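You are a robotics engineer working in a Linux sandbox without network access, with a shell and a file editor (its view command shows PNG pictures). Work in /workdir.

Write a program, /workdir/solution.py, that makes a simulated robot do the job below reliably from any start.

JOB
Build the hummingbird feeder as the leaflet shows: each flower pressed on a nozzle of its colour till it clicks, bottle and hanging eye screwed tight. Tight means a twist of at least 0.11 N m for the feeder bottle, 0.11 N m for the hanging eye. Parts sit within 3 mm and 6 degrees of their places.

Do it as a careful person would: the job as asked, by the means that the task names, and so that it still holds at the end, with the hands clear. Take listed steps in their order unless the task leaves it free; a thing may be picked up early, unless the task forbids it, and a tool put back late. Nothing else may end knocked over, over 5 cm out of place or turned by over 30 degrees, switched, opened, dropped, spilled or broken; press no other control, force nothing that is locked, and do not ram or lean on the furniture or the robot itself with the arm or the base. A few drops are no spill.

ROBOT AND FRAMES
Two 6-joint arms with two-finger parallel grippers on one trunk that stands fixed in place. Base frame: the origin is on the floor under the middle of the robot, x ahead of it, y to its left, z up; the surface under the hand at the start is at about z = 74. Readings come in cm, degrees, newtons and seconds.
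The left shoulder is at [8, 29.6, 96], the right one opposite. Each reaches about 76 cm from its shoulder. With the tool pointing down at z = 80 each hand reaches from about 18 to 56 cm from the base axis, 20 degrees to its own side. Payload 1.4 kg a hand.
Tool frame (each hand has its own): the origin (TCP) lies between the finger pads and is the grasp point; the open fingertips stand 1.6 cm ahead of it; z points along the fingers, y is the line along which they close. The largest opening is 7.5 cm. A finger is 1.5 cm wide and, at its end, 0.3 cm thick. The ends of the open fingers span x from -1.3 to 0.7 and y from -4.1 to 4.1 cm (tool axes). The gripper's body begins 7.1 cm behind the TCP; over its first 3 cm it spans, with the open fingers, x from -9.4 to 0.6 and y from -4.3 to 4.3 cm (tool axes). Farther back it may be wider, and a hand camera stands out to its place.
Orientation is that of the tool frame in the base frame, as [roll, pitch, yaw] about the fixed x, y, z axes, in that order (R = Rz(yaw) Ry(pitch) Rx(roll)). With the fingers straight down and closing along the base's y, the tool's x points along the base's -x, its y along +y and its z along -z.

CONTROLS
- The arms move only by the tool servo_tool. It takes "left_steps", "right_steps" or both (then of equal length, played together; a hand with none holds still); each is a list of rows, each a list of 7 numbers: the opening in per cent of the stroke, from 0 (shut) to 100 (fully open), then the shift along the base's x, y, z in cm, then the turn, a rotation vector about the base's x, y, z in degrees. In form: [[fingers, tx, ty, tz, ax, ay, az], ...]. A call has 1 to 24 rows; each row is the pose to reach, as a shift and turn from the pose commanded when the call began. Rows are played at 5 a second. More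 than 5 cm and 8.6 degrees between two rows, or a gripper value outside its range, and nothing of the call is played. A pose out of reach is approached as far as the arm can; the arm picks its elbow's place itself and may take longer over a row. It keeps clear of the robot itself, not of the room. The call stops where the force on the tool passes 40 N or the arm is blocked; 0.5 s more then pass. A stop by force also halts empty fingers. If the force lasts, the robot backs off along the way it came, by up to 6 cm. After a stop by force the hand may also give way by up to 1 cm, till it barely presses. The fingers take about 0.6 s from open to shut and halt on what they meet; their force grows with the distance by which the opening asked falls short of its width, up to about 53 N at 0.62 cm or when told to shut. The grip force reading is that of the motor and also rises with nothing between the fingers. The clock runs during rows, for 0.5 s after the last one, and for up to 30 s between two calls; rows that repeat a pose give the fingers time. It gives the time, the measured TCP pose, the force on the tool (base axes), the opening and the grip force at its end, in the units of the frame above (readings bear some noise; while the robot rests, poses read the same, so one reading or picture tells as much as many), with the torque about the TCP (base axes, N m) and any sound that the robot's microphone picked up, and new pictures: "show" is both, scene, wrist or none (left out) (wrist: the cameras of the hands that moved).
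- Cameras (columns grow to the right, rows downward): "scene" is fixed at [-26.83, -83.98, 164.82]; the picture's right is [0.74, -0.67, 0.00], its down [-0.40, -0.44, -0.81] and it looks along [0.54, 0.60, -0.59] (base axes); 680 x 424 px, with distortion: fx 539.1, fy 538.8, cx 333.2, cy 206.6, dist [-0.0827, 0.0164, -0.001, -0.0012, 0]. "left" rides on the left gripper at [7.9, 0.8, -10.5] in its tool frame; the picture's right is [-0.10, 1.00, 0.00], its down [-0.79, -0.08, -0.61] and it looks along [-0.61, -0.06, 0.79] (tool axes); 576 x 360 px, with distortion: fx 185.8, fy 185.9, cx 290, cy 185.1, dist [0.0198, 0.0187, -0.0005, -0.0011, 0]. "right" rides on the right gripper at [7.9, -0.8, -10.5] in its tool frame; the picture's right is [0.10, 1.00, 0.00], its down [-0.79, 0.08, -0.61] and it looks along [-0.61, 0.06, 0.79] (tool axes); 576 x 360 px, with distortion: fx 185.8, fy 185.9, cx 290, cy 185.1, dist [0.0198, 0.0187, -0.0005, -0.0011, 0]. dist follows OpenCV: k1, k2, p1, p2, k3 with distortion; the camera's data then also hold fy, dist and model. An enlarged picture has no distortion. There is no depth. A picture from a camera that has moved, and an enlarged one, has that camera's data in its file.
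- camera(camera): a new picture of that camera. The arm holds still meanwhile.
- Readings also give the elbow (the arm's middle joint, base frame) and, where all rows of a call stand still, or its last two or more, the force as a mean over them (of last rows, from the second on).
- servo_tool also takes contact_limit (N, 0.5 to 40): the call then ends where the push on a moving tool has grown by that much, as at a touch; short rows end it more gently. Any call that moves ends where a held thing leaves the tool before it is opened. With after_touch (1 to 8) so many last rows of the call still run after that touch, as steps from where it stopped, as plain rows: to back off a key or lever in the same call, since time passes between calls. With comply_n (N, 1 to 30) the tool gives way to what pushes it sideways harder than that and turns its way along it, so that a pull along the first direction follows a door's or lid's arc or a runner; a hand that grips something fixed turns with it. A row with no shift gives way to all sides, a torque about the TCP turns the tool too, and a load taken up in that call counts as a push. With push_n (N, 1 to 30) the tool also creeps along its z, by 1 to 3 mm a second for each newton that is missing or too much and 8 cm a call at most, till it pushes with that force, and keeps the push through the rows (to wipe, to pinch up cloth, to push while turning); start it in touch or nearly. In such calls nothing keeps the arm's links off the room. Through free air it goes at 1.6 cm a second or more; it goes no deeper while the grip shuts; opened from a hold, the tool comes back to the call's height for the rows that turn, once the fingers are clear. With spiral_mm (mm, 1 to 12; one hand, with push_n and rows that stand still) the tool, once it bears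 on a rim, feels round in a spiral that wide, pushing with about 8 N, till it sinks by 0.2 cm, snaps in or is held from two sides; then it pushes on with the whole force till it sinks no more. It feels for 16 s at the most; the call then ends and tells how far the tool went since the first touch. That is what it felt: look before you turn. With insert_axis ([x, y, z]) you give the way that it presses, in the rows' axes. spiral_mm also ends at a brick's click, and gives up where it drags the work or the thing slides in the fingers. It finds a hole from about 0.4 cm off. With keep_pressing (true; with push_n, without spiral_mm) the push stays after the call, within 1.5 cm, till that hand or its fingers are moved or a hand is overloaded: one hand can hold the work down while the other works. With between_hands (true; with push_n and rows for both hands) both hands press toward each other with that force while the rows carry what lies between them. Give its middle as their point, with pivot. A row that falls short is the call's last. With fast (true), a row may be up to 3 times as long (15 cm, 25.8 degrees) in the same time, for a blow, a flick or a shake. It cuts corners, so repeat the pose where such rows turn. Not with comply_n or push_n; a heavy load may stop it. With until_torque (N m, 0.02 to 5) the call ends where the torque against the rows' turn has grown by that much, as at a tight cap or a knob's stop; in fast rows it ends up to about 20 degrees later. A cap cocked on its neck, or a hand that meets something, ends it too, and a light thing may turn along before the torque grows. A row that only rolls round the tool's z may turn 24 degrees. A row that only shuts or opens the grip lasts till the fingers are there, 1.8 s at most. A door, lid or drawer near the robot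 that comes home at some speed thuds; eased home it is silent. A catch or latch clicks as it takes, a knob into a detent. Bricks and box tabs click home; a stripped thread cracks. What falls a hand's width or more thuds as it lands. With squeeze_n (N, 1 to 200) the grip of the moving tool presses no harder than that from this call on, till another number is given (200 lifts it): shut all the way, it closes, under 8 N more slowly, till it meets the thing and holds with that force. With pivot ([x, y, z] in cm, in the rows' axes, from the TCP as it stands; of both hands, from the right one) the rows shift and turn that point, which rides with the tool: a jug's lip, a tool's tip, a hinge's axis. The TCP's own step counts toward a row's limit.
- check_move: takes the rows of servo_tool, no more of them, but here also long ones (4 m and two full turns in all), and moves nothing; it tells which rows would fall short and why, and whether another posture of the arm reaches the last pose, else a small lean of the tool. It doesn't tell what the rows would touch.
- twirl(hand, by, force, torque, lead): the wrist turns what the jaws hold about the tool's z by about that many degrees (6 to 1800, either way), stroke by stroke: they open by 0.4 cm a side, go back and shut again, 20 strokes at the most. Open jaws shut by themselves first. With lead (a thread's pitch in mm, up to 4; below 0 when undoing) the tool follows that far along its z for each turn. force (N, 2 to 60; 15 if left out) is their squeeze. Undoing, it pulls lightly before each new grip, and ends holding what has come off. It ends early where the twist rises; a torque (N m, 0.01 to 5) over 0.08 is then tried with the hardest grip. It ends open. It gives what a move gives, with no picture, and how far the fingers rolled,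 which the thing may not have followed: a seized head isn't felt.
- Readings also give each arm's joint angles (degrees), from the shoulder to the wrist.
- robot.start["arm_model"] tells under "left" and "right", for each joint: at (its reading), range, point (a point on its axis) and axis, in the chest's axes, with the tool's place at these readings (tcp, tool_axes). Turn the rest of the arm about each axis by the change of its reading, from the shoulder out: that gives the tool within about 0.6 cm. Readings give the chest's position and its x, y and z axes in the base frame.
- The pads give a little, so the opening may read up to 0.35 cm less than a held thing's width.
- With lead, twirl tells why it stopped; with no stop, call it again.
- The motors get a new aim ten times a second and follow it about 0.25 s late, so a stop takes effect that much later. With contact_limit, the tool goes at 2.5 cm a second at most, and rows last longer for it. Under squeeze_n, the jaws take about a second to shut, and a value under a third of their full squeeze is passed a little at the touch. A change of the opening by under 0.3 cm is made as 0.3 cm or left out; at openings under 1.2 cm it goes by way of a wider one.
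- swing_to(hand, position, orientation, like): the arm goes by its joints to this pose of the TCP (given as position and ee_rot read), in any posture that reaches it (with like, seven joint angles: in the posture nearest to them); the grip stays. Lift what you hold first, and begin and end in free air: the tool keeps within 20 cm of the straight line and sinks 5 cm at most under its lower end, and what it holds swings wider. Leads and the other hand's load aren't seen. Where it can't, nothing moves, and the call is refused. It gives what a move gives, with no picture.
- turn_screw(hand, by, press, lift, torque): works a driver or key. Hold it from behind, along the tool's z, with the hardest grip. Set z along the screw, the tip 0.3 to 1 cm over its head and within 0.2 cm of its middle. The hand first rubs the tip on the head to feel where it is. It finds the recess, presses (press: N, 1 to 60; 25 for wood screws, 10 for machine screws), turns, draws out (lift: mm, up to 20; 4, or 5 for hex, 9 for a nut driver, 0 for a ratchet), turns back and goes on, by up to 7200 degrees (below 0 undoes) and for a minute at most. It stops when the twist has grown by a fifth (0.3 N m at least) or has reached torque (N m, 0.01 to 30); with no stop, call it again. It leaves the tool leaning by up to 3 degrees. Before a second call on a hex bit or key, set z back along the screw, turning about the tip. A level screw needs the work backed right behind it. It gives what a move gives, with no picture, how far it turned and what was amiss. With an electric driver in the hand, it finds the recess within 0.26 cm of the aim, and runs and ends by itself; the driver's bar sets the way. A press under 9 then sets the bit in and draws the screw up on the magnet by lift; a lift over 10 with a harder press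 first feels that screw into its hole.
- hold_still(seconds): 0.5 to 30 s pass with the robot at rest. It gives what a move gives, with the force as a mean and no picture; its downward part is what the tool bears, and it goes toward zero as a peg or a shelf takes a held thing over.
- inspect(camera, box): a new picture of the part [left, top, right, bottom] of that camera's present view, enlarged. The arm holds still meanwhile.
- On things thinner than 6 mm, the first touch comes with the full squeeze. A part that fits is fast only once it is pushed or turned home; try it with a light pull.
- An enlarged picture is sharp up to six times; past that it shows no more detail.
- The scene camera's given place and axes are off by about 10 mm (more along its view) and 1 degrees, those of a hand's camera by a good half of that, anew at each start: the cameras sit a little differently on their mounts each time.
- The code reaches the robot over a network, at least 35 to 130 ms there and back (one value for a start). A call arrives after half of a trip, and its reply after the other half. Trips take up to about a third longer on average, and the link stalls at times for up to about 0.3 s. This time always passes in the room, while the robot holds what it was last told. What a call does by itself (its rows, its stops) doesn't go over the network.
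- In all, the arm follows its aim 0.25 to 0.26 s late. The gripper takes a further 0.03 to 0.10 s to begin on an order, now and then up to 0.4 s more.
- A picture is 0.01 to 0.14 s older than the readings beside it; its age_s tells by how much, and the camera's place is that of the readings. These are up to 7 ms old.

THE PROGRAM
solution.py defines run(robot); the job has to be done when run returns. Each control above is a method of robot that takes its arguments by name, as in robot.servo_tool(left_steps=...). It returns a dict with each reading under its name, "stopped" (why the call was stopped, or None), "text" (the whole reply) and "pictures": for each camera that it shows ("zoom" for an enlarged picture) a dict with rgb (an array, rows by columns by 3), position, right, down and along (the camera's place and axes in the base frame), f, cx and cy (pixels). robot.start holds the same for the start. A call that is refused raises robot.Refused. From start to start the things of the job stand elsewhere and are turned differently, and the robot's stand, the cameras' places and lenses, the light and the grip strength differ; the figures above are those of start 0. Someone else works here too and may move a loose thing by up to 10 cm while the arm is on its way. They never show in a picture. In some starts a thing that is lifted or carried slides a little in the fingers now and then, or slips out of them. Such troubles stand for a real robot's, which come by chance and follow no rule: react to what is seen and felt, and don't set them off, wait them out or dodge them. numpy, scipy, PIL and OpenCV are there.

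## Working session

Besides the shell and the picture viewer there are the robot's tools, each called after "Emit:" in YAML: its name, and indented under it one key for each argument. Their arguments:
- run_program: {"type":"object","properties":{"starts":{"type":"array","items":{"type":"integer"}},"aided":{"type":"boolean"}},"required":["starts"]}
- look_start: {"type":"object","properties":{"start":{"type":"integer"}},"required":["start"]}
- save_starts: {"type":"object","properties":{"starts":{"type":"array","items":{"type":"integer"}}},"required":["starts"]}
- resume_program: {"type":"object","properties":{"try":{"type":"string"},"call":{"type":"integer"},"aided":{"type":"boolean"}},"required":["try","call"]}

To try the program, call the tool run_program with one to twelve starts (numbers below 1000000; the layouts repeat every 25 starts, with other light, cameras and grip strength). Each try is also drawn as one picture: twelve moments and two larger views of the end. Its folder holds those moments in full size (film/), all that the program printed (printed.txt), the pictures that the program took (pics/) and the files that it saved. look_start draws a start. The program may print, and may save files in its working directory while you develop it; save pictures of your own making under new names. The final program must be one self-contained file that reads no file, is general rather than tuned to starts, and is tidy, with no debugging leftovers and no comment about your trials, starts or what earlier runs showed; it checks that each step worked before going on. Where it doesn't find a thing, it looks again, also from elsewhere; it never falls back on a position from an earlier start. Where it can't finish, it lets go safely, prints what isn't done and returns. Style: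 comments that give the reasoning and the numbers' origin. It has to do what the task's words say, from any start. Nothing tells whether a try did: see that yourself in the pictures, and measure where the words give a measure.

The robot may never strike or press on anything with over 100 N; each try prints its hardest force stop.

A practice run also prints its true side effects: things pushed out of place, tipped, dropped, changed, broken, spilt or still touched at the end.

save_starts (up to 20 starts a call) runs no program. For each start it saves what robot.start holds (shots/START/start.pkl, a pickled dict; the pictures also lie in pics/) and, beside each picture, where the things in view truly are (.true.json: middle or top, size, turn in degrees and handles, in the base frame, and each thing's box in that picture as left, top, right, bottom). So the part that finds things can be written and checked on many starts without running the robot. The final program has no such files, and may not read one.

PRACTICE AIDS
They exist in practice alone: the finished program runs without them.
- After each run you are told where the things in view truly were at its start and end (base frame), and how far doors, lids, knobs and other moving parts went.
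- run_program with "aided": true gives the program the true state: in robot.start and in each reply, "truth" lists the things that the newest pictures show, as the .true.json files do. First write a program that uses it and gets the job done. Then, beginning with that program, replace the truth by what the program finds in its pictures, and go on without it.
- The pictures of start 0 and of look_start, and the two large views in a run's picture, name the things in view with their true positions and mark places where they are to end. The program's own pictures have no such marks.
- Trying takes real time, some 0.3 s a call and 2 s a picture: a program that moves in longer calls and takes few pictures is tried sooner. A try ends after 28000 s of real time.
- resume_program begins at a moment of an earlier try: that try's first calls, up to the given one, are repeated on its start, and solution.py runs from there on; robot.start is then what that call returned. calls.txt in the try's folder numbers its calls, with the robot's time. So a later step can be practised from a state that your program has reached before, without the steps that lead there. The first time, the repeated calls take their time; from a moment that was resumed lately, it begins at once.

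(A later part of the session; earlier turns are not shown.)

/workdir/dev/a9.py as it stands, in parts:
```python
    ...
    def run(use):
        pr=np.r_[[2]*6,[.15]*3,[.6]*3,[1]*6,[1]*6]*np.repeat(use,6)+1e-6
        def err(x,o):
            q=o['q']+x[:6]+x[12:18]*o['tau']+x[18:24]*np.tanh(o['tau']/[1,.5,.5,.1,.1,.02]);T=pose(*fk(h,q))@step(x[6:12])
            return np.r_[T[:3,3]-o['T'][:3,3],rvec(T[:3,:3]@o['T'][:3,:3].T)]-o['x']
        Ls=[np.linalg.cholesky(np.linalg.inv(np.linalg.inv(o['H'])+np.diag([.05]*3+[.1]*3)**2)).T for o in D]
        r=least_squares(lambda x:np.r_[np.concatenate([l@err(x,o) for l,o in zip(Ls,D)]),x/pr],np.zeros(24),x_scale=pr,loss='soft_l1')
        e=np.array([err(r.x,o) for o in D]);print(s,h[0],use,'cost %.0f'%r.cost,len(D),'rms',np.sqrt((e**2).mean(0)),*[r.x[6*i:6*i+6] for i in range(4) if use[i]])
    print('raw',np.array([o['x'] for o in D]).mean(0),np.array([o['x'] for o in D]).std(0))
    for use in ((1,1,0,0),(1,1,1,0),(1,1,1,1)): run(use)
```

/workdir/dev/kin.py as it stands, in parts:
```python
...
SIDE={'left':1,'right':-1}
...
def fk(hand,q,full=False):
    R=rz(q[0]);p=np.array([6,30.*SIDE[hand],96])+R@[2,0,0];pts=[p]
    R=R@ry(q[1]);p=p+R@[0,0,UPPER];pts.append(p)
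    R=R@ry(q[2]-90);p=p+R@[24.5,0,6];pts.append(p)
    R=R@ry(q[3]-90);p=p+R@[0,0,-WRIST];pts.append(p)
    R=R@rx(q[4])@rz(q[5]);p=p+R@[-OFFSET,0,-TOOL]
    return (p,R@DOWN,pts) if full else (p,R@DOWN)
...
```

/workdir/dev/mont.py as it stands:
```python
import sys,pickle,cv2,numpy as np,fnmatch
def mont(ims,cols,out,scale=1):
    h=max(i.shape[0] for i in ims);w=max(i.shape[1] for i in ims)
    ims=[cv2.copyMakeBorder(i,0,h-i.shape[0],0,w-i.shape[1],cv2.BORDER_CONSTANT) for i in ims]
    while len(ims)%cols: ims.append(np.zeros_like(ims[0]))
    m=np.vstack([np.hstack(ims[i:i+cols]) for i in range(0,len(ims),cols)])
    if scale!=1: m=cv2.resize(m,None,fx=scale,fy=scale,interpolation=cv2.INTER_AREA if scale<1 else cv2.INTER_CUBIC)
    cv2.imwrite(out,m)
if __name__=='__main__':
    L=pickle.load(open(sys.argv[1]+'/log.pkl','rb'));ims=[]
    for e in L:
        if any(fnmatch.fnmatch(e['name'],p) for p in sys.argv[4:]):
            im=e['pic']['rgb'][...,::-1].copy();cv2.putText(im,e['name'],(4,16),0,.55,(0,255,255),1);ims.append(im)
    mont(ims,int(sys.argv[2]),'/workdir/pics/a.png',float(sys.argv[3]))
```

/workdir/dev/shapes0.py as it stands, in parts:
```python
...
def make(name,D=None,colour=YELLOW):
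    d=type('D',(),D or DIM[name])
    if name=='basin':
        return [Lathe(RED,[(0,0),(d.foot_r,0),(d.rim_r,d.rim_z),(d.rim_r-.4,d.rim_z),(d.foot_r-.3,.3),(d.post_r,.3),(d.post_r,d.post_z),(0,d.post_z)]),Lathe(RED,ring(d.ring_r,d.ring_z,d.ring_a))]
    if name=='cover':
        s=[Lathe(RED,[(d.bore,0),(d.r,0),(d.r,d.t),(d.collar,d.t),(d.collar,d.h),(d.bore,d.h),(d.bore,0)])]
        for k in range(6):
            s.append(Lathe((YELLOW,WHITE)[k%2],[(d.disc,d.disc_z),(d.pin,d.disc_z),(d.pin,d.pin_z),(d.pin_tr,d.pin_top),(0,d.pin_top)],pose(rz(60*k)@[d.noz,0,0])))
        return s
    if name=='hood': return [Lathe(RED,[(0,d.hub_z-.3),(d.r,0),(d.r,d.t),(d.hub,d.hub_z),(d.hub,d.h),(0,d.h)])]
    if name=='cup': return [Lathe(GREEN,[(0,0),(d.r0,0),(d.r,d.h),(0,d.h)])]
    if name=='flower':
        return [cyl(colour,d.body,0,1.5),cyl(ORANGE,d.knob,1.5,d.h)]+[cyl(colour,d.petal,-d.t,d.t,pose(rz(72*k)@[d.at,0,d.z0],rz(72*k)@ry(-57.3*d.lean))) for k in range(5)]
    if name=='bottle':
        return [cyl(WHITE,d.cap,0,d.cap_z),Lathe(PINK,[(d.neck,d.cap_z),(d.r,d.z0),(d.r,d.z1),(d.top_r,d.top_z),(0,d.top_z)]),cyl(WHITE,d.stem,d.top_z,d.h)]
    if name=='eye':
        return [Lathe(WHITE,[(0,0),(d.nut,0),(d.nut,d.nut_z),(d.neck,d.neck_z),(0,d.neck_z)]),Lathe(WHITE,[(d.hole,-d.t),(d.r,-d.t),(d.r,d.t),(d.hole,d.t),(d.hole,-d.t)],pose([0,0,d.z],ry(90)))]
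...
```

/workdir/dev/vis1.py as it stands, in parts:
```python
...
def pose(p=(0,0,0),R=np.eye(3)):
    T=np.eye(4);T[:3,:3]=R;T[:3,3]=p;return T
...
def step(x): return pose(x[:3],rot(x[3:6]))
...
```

```bash
cd /workdir/dev; python3 - <<'EOF'
s=open('a9.py').read()
s=s.replace("pr=np.r_[[2]*6,[.15]*3,[.6]*3,[1]*6,[1]*6]","pr=np.r_[[3]*6,[.15]*3,[.6]*3,[1]*6,[1]*6,[2]*3,[3]*3,[1]*3,[2]*3]")
s=s.replace("T=pose(*fk(h,q))@step(x[6:12])","Bs=pose([6,30*SIDE[h],90]);T=Bs@step(x[24:30])@inv(Bs)@pose(*fk(h,q))@step(x[6:12])@step(x[30:36])")
s=s.replace("np.zeros(24)","np.zeros(36)").replace("range(4)","range(6)").replace("((1,1,0,0),(1,1,1,0),(1,1,1,1))","((1,1,0,0,1,0),(1,1,0,0,0,1),(1,1,0,0,1,1),(1,1,1,1,1,1))")
open('a9.py','w').write(s)
EOF
python3 a9.py; python3 - <<'EOF'
import sys;sys.path.insert(0,'/workdir/dev')
from a3 import *
O=pickle.load(open('/workdir/dev/cal.pkl','rb'))
for o in sorted([o for o in O if o['s']==3 and o['h']=='right'],key=lambda o:o['q'][0]):
    print(o['q'].round(0),o['T'][:3,3].round(0),o['x'],o['n'],round(o['inl'],2))
EOF
```

```text
raw [-0.27  0.05 -0.16 -0.45 -1.42  0.12] [0.12 0.13 0.14 0.32 0.41 0.25]
3 l (1, 1, 0, 0, 1, 0) cost 80 25 rms [0.15 0.14 0.12 0.35 0.41 0.25] [-0.06  1.52  0.13 -1.04 -0.12  0.14] [ 0.08  0.05 -0.29 -0.26 -0.17 -0.06] [-0.25  0.1  -0.65 -0.57 -1.84 -0.06]
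3 l (1, 1, 0, 0, 0, 1) cost 129 25 rms [0.24 0.16 0.19 0.48 0.67 0.27] [ 0.1  -0.83  1.6  -1.82 -0.3  -0.02] [ 0.    0.   -0.   -0.01 -0.02 -0.  ] [ 0.17  0.07 -0.17 -0.08 -0.21 -0.01]
3 l (1, 1, 0, 0, 1, 1) cost 78 25 rms [0.16 0.14 0.12 0.35 0.41 0.25] [-0.06  1.57  0.07 -0.99 -0.11  0.12] [ 0.    0.   -0.01 -0.02 -0.02 -0.01] [-0.25  0.09 -0.7  -0.58 -1.86 -0.06] [ 0.08  0.05 -0.32 -0.24 -0.17 -0.07]
3 l (1, 1, 1, 1, 1, 1) cost 53 25 rms [0.12 0.11 0.13 0.25 0.31 0.23] [-0.04  0.21  0.31 -1.41 -0.18  0.1 ] [ 0.    0.    0.   -0.02 -0.01 -0.01] [-0.    0.08  0.17  0.24  0.17 -0.01] [-0.    0.17  0.03  0.15  0.42  0.1 ] [-0.11  0.06 -0.19 -0.68 -1.93 -0.04] [ 0.03  0.06  0.2  -0.27 -0.16 -0.06]
raw [ 0.01 -0.32 -0.45 -1.7   3.16 -1.31] [0.21 0.53 0.63 1.5  0.66 0.38]
3 r (1, 1, 0, 0, 1, 0) cost 61 24 rms [0.11 0.12 0.1  0.26 0.33 0.23] [-0.22  1.35  0.35  3.67  0.76 -1.07] [ 0.06  0.04 -0.5   0.06 -0.47 -0.  ] [ 1.73  0.24 -0.59 -0.63 -1.48 -0.22]
3 r (1, 1, 0, 0, 0, 1) cost 365 24 rms [0.3  0.54 0.52 0.58 0.46 0.37] [-1.2   2.92 -1.98  3.1  -0.18 -0.18] [-0.01  0.01 -0.01  0.   -0.02 -0.  ] [-0.33  0.34 -0.56 -0.   -0.27 -0.02]
3 r (1, 1, 0, 0, 1, 1) cost 58 24 rms [0.11 0.12 0.1  0.26 0.34 0.23] [-0.22  1.38  0.25  3.75  0.75 -0.73] [ 0.    0.   -0.01  0.01 -0.04  0.03] [ 1.72  0.25 -0.66 -0.62 -1.48 -0.23] [ 0.07  0.06 -0.53  0.06 -0.44  0.3 ]
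3 r (1, 1, 1, 1, 1, 1) cost 46 24 rms [0.1  0.11 0.09 0.21 0.25 0.22] [-0.22  0.97  0.68  3.65  0.75 -0.73] [ 0.    0.   -0.    0.01 -0.03  0.03] [-0.    0.02 -0.1   0.32  0.26 -0.02] [0.   0.1  0.07 0.3  0.18 0.05] [ 1.72  0.25 -0.31 -0.53 -1.48 -0.22] [ 0.06  0.06 -0.12  0.15 -0.36  0.3 ]
raw [ 0.14  0.15 -0.35  2.02  0.4  -1.  ] [0.27 0.19 0.19 0.68 0.6  0.56]
6 l (1, 1, 0, 0, 1, 0) cost 87 23 rms [0.13 0.14 0.13 0.28 0.34 0.25] [-0.06  1.45  0.47  0.8   1.39 -1.36] [ 0.05  0.03 -0.43 -0.02 -0.36  0.01] [ 0.76 -0.48 -0.37 -0.24 -1.33 -0.06]
6 l (1, 1, 0, 0, 0, 1) cost 193 23 rms [0.21 0.24 0.24 0.46 0.34 0.26] [-0.21  1.43 -0.92  0.76  1.57 -0.88] [ 0.   -0.   -0.    0.01 -0.02  0.04] [ 0.13 -0.08 -0.21  0.15 -0.18  0.41]
6 l (1, 1, 0, 0, 1, 1) cost 85 23 rms [0.13 0.15 0.13 0.28 0.34 0.25] [-0.05  1.47  0.41  0.85  1.39 -0.95] [ 0.    0.   -0.01 -0.   -0.03  0.03] [ 0.76 -0.49 -0.42 -0.25 -1.33 -0.05] [ 0.05  0.06 -0.46 -0.02 -0.35  0.39]
6 l (1, 1, 1, 1, 1, 1) cost 68 23 rms [0.12 0.14 0.13 0.2  0.27 0.24] [-0.1   0.4   0.77  0.97  1.36 -0.92] [ 0.    0.    0.   -0.   -0.03  0.03] [-0.    0.06 -0.05  0.44  0.21  0.02] [0.   0.21 0.08 0.19 0.39 0.09] [ 0.88 -0.47 -0.14 -0.32 -1.45 -0.1 ] [ 0.03  0.11  0.04 -0.03 -0.36  0.37]
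raw [-0.    0.05 -0.   -0.36 -0.05 -1.25] [0.11 0.21 0.22 0.41 0.28 0.26]
6 r (1, 1, 0, 0, 1, 0) cost 56 25 rms [0.11 0.12 0.08 0.21 0.24 0.2 ] [-0.01  0.86  0.62 -0.57  0.04 -1.28] [ 0.16 -0.   -0.31  0.    0.17  0.05] [ 0.37  0.06  0.05 -0.32 -1.03 -0.01]
6 r (1, 1, 0, 0, 0, 1) cost 137 25 rms [0.15 0.22 0.21 0.26 0.43 0.27] [-0.12  1.03 -0.68 -0.03 -0.32 -0.79] [ 0.    0.   -0.01  0.01  0.01  0.03] [ 0.16  0.09 -0.43  0.09  0.1   0.32]
6 r (1, 1, 0, 0, 1, 1) cost 54 25 rms [0.11 0.12 0.08 0.21 0.24 0.2 ] [-0.01  0.9   0.52 -0.49  0.03 -0.9 ] [ 0.    0.   -0.01 -0.    0.01  0.03] [ 0.37  0.07 -0.03 -0.31 -1.03 -0.01] [ 0.17  0.02 -0.35 -0.    0.15  0.39]
6 r (1, 1, 1, 1, 1, 1) cost 39 25 rms [0.1  0.1  0.08 0.17 0.23 0.19] [-0.   -0.46  1.14 -0.58 -0.02 -0.91] [ 0.    0.    0.   -0.    0.02  0.03] [-0.    0.09 -0.03  0.42  0.2  -0.05] [ 0.   -0.05  0.12  0.07  0.22  0.06] [ 0.49  0.13  0.19 -0.35 -0.95 -0.  ] [ 0.13  0.02  0.03 -0.04  0.2   0.39]
raw [-0.06  0.25 -0.3   0.35  0.66 -0.18] [0.19 0.26 0.22 0.64 0.26 0.23]
10 l (1, 1, 0, 0, 1, 0) cost 73 23 rms [0.08 0.12 0.09 0.16 0.17 0.24] [-0.1   1.46  0.24  0.89 -0.05 -0.08] [ 0.14  0.06 -0.4   0.02 -0.32 -0.07] [ 0.72  0.07 -0.47 -0.32 -1.46 -0.1 ]
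10 l (1, 1, 0, 0, 0, 1) cost 165 23 rms [0.13 0.26 0.18 0.32 0.27 0.24] [ 0.45  1.06 -0.76  0.8   0.   -0.41] [ 0.01 -0.   -0.    0.02 -0.02  0.02] [ 0.29 -0.08 -0.15  0.25 -0.25  0.21]
10 l (1, 1, 0, 0, 1, 1) cost 70 23 rms [0.08 0.12 0.09 0.16 0.17 0.24] [-0.1   1.49  0.19  0.93 -0.04 -0.02] [ 0.    0.   -0.01  0.   -0.03 -0.  ] [ 0.73  0.07 -0.51 -0.33 -1.47 -0.1 ] [ 0.14  0.07 -0.43  0.02 -0.31 -0.01]
10 l (1, 1, 1, 1, 1, 1) cost 53 23 rms [0.06 0.1  0.09 0.11 0.12 0.22] [-0.08  0.41  0.29  0.88 -0.07 -0.05] [ 0.    0.   -0.    0.   -0.03 -0.  ] [-0.    0.06  0.06  0.25  0.19  0.11] [0.   0.29 0.03 0.17 0.32 0.12] [ 0.83  0.01 -0.24 -0.4  -1.61 -0.08] [ 0.11  0.08 -0.04  0.01 -0.34 -0.  ]
raw [-0.18  0.23 -0.01  0.39  0.08  0.81] [0.1  0.17 0.24 0.4  0.34 0.35]
10 r (1, 1, 0, 0, 1, 0) cost 64 25 rms [0.11 0.09 0.17 0.18 0.25 0.22] [-0.29  0.29  0.1  -0.06  1.34  0.99] [ 0.16  0.08 -0.31  0.11 -0.39 -0.13] [ 0.06  0.27 -0.04 -0.42 -0.17 -0.29]
10 r (1, 1, 0, 0, 0, 1) cost 90 25 rms [0.16 0.13 0.2  0.21 0.35 0.23] [-0.46  0.68 -0.26 -0.04  1.22  0.71] [ 0.    0.   -0.01  0.03 -0.03 -0.03] [ 0.12  0.21 -0.3   0.29 -0.32 -0.38]
10 r (1, 1, 0, 0, 1, 1) cost 62 25 rms [0.11 0.09 0.17 0.18 0.25 0.22] [-0.29  0.34 -0.02  0.04  1.33  0.75] [ 0.    0.   -0.01  0.01 -0.03 -0.03] [ 0.06  0.28 -0.1  -0.4  -0.17 -0.29] [ 0.17  0.06 -0.34  0.1  -0.38 -0.34]
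10 r (1, 1, 1, 1, 1, 1) cost 44 25 rms [0.09 0.08 0.17 0.18 0.21 0.21] [-0.29 -0.71  0.71 -0.22  1.3   0.75] [ 0.    0.    0.    0.01 -0.03 -0.03] [-0.    0.07 -0.04  0.45  0.22 -0.13] [-0.   -0.08  0.08  0.11  0.26  0.13] [ 0.15  0.28  0.25 -0.37 -0.16 -0.29] [ 0.11  0.11  0.09  0.13 -0.29 -0.36]
[ -8.   9. 111.  60.  -0. -26.] [ 33. -32.  91.] [-0.08  0.6  -0.    0.79  2.92 -1.52] 213 0.68
[ -3.  44.  59.  76.   0. -61.] [ 50. -28.  91.] [-0.02  0.46  0.14  0.3   3.68 -1.14] 221 0.7
[-1. 33. 78. 69.  2.  1.] [ 43. -30.  91.] [-0.35  0.45  0.33 -0.3   2.69 -1.55] 416 0.62
[-0. 28. 67. 65. -0.  0.] [ 50. -30.  99.] [-0.39  0.45 -0.39  0.34  3.52 -1.15] 350 0.59
[-0. 18. 85. 56. -2. 44.] [ 47. -34.  98.] [-0.3   0.35 -0.47  0.56  3.93 -1.02] 472 0.71
[  5.  10. 106.  64.  -0.   0.] [ 33. -28.  93.] [-0.04  0.19  0.26 -0.39  3.44 -1.29] 362 0.69
[ 10.  14. 106.  60.  -0.  -0.] [ 34. -25.  91.] [-0.02  0.03  0.16 -0.8   3.58 -1.25] 346 0.74
[ 10.  11. 106.  44.   1. -39.] [ 41. -21.  93.] [-0.3  -0.07 -0.66 -0.5   3.27 -1.13] 315 0.58
[ 12. -14. 141.  14.  -7.  86.] [ 40. -29.  93.] [-0.   -0.33 -1.45  0.66  3.97 -0.15] 212 0.71
[16. 28. 82. 70. -0. -0.] [ 39. -20.  93.] [-0.1  -0.1   0.07 -1.28  3.36 -1.54] 474 0.75
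[17. 20. 83. 79. 12.  6.] [ 35. -18.  98.] [-0.13  0.12  0.18 -1.76  3.31 -1.51] 409 0.8
[18. 28. 77. 74. -0.  0.] [ 40. -19.  95.] [-0.07 -0.08  0.08 -1.49  3.31 -1.32] 507 0.8
[ 19.   9. 102.  70. -14. -22.] [ 32. -24.  95.] [-0.15  0.01 -0.13 -1.61  2.49 -1.63] 257 0.63
[ 21. -19. 134.  26.  -0.  -0.] [ 34. -19.  95.] [-0.16 -0.36 -1.11 -1.32  3.84 -1.13] 552 0.68
[22. 42. 66. 72.  0. -0.] [ 44. -15.  90.] [ 0.07 -0.55 -0.01 -1.66  3.37 -1.53] 484 0.71
[ 24.   3. 116.  22.  -0.  -1.] [ 42. -14.  95.] [-0.03 -0.54 -1.26 -1.49  3.8  -0.94] 451 0.62
[24. 25. 87. 69.  0. -0.] [ 37. -16.  93.] [-0.05 -0.36 -0.04 -1.99  3.21 -1.69] 389 0.81
[25. 13. 99. 48. -0. -0.] [ 39. -15.  94.] [-0.17 -0.58 -0.63 -1.89  3.6  -1.39] 588 0.7
[30. 12. 92. 76.  0. -4.] [ 31. -16.  98.] [-0.   -0.36 -0.01 -2.43  2.83 -1.75] 330 0.83
[31. 36. 72. 32. -1. 23.] [54. -3. 94.] [ 0.25 -0.86 -1.45 -2.29  4.04 -0.59] 407 0.7
[38. 28. 76. 76.  1. -1.] [34. -8. 95.] [ 0.04 -0.62 -0.21 -3.01  2.33 -1.82] 396 0.73
[ 40.  41.  56.  82.   0. -24.] [36. -2. 95.] [ 0.18 -0.68 -0.39 -3.47  2.34 -1.66] 480 0.78
[ 42. -15. 143.  12.  -0.  -0.] [ 28. -10.  90.] [ 0.1  -0.95 -1.37 -3.14  3.11 -1.53] 528 0.64
[ 49.  -5. 111.  55.  -3. 100.] [32. -8. 99.] [ 0.35 -1.28 -0.93 -3.88  3.23 -1.27] 371 0.79
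[ 59.  -5. 118.  29. -16.  -6.] [28. -2. 97.] [ 0.46 -0.97 -1.53 -4.54  2.12 -0.97] 497 0.72
[ 63.  23.  95.  47. -25. -10.] [29.  1. 91.] [ 0.56 -1.33 -1.12 -4.43  1.33 -1.33] 427 0.76
```

```bash
cd /workdir; ls; ls dev runs; wc -l dev/*.py; cat dev/mk; cat dev/kin.py
```

```text
dev
pics
runs
shots
solution.py
start0
dev:
a1.py
a2.py
a3.py
a4.py
a5.py
a6.py
a7.py
a8.py
a9.py
cal.pkl
e1.py
e2.py
e3.py
k0.py
kin.py
lib0.py
mk
mont.py
mounts.pkl
shapes0.py
views.pkl
vis0.py
vis1.py

runs:
002_start6
003_start6
004_start3
005_start10
005_start3
005_start6
   28 dev/a1.py
   24 dev/a2.py
   34 dev/a3.py
    8 dev/a4.py
   34 dev/a5.py
   12 dev/a6.py
   47 dev/a7.py
   41 dev/a8.py
   23 dev/a9.py
   19 dev/e1.py
   31 dev/e2.py
   27 dev/e3.py
   17 dev/k0.py
   57 dev/kin.py
   52 dev/lib0.py
   14 dev/mont.py
   31 dev/shapes0.py
   29 dev/vis0.py
  133 dev/vis1.py
  661 total
#!/bin/bash
cd /workdir/dev; (sed '/^if __name__/,$d' kin.py; cat lib0.py $1) > ../solution.py
import numpy as np
from scipy.spatial.transform import Rotation as Rot
SIDE={'left':1,'right':-1}
UPPER,FORE,FORE_BEND,WRIST,TOOL,OFFSET=26.4,np.hypot(24.5,6),np.degrees(np.arctan2(6,24.5)),7.4,16.63,4.4
def rot(v): return Rot.from_rotvec(np.radians(np.asarray(v,float))).as_matrix()
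def rvec(R): return np.degrees(Rot.from_matrix(R).as_rotvec())
def rx(a): return rot([a,0,0])
def ry(a): return rot([0,a,0])
def rz(a): return rot([0,0,a])
DOWN=np.diag([-1.,1,-1])
# my joints: yaw (ccw), shoulder, elbow, pitch, side (0 = straight), roll (ccw seen from above)
def my_q(hand,a):
    s=SIDE[hand]
    return np.array([-s*a[0],a[1],a[3],a[4],s*(a[5]-90),s*a[6]])
def limits(hand):
    lo,hi=np.array([-148,-88,2,-88,-88,-118.]),np.array([173,118,175,88,88,118.])
    if hand=='left': lo[0],hi[0]=-173,148
    return lo,hi
def fk(hand,q,full=False):
    R=rz(q[0]);p=np.array([6,30.*SIDE[hand],96])+R@[2,0,0];pts=[p]
    R=R@ry(q[1]);p=p+R@[0,0,UPPER];pts.append(p)
    R=R@ry(q[2]-90);p=p+R@[24.5,0,6];pts.append(p)
    R=R@ry(q[3]-90);p=p+R@[0,0,-WRIST];pts.append(p)
    R=R@rx(q[4])@rz(q[5]);p=p+R@[-OFFSET,0,-TOOL]
    return (p,R@DOWN,pts) if full else (p,R@DOWN)
def ik(hand,p,R):
    w=np.asarray(p)-R@[OFFSET,0,TOOL]-[6,30.*SIDE[hand],96]
    yaw=np.degrees(np.arctan2(w[1],w[0]))
    M=rz(-yaw)@R@DOWN
    a,b,c=Rot.from_matrix(M).as_euler('YXZ',degrees=True)
    r=np.hypot(w[0],w[1])-2+WRIST*np.sin(np.radians(a));z=w[2]+WRIST*np.cos(np.radians(a))
    d=np.hypot(r,z)
    k=(d*d-UPPER**2-FORE**2)/(2*UPPER*FORE)
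    if k>1: return None
    e=np.degrees(np.arccos(max(k,-1)))
    sh=np.degrees(np.arctan2(r,z)-np.arctan2(FORE*np.sin(np.radians(e)),UPPER+FORE*np.cos(np.radians(e))))
    el=e+FORE_BEND
    return np.array([yaw,sh,el,a+180-sh-el,b,c])
def margin(hand,q):
    if q is None: return -99
    lo,hi=limits(hand)
    return min((q-lo).min(),(hi-q).min(),q[2]-FORE_BEND)
if __name__=='__main__':
    import pickle
    for s in range(4):
        d=pickle.load(open(f'/workdir/shots/{s}/start.pkl','rb'))
        for h in SIDE:
            q=my_q(h,d[h+'_joint angles']);p,R=fk(h,q)
            R0=Rot.from_euler('xyz',d[h+'_ee_rot'],degrees=True).as_matrix()
            print(p-d[h+'_position'],rvec(R@R0.T).round(2),(ik(h,p,R)-q).round(3))
    q=np.array([20,30,70,40,35,60.]);print(ik('left',*fk('left',q)))
    for z in (75,78,82,86,90,94,96,98,100,102):
        out=[]
        for roll in (0,90):
            ok=[r for r in np.arange(10,60,.5) if margin('left',ik('left',[6+r,30,z],rz(roll)@DOWN))>1]
            out.append((ok[0],ok[-1]) if ok else None)
        print(z,out)
```

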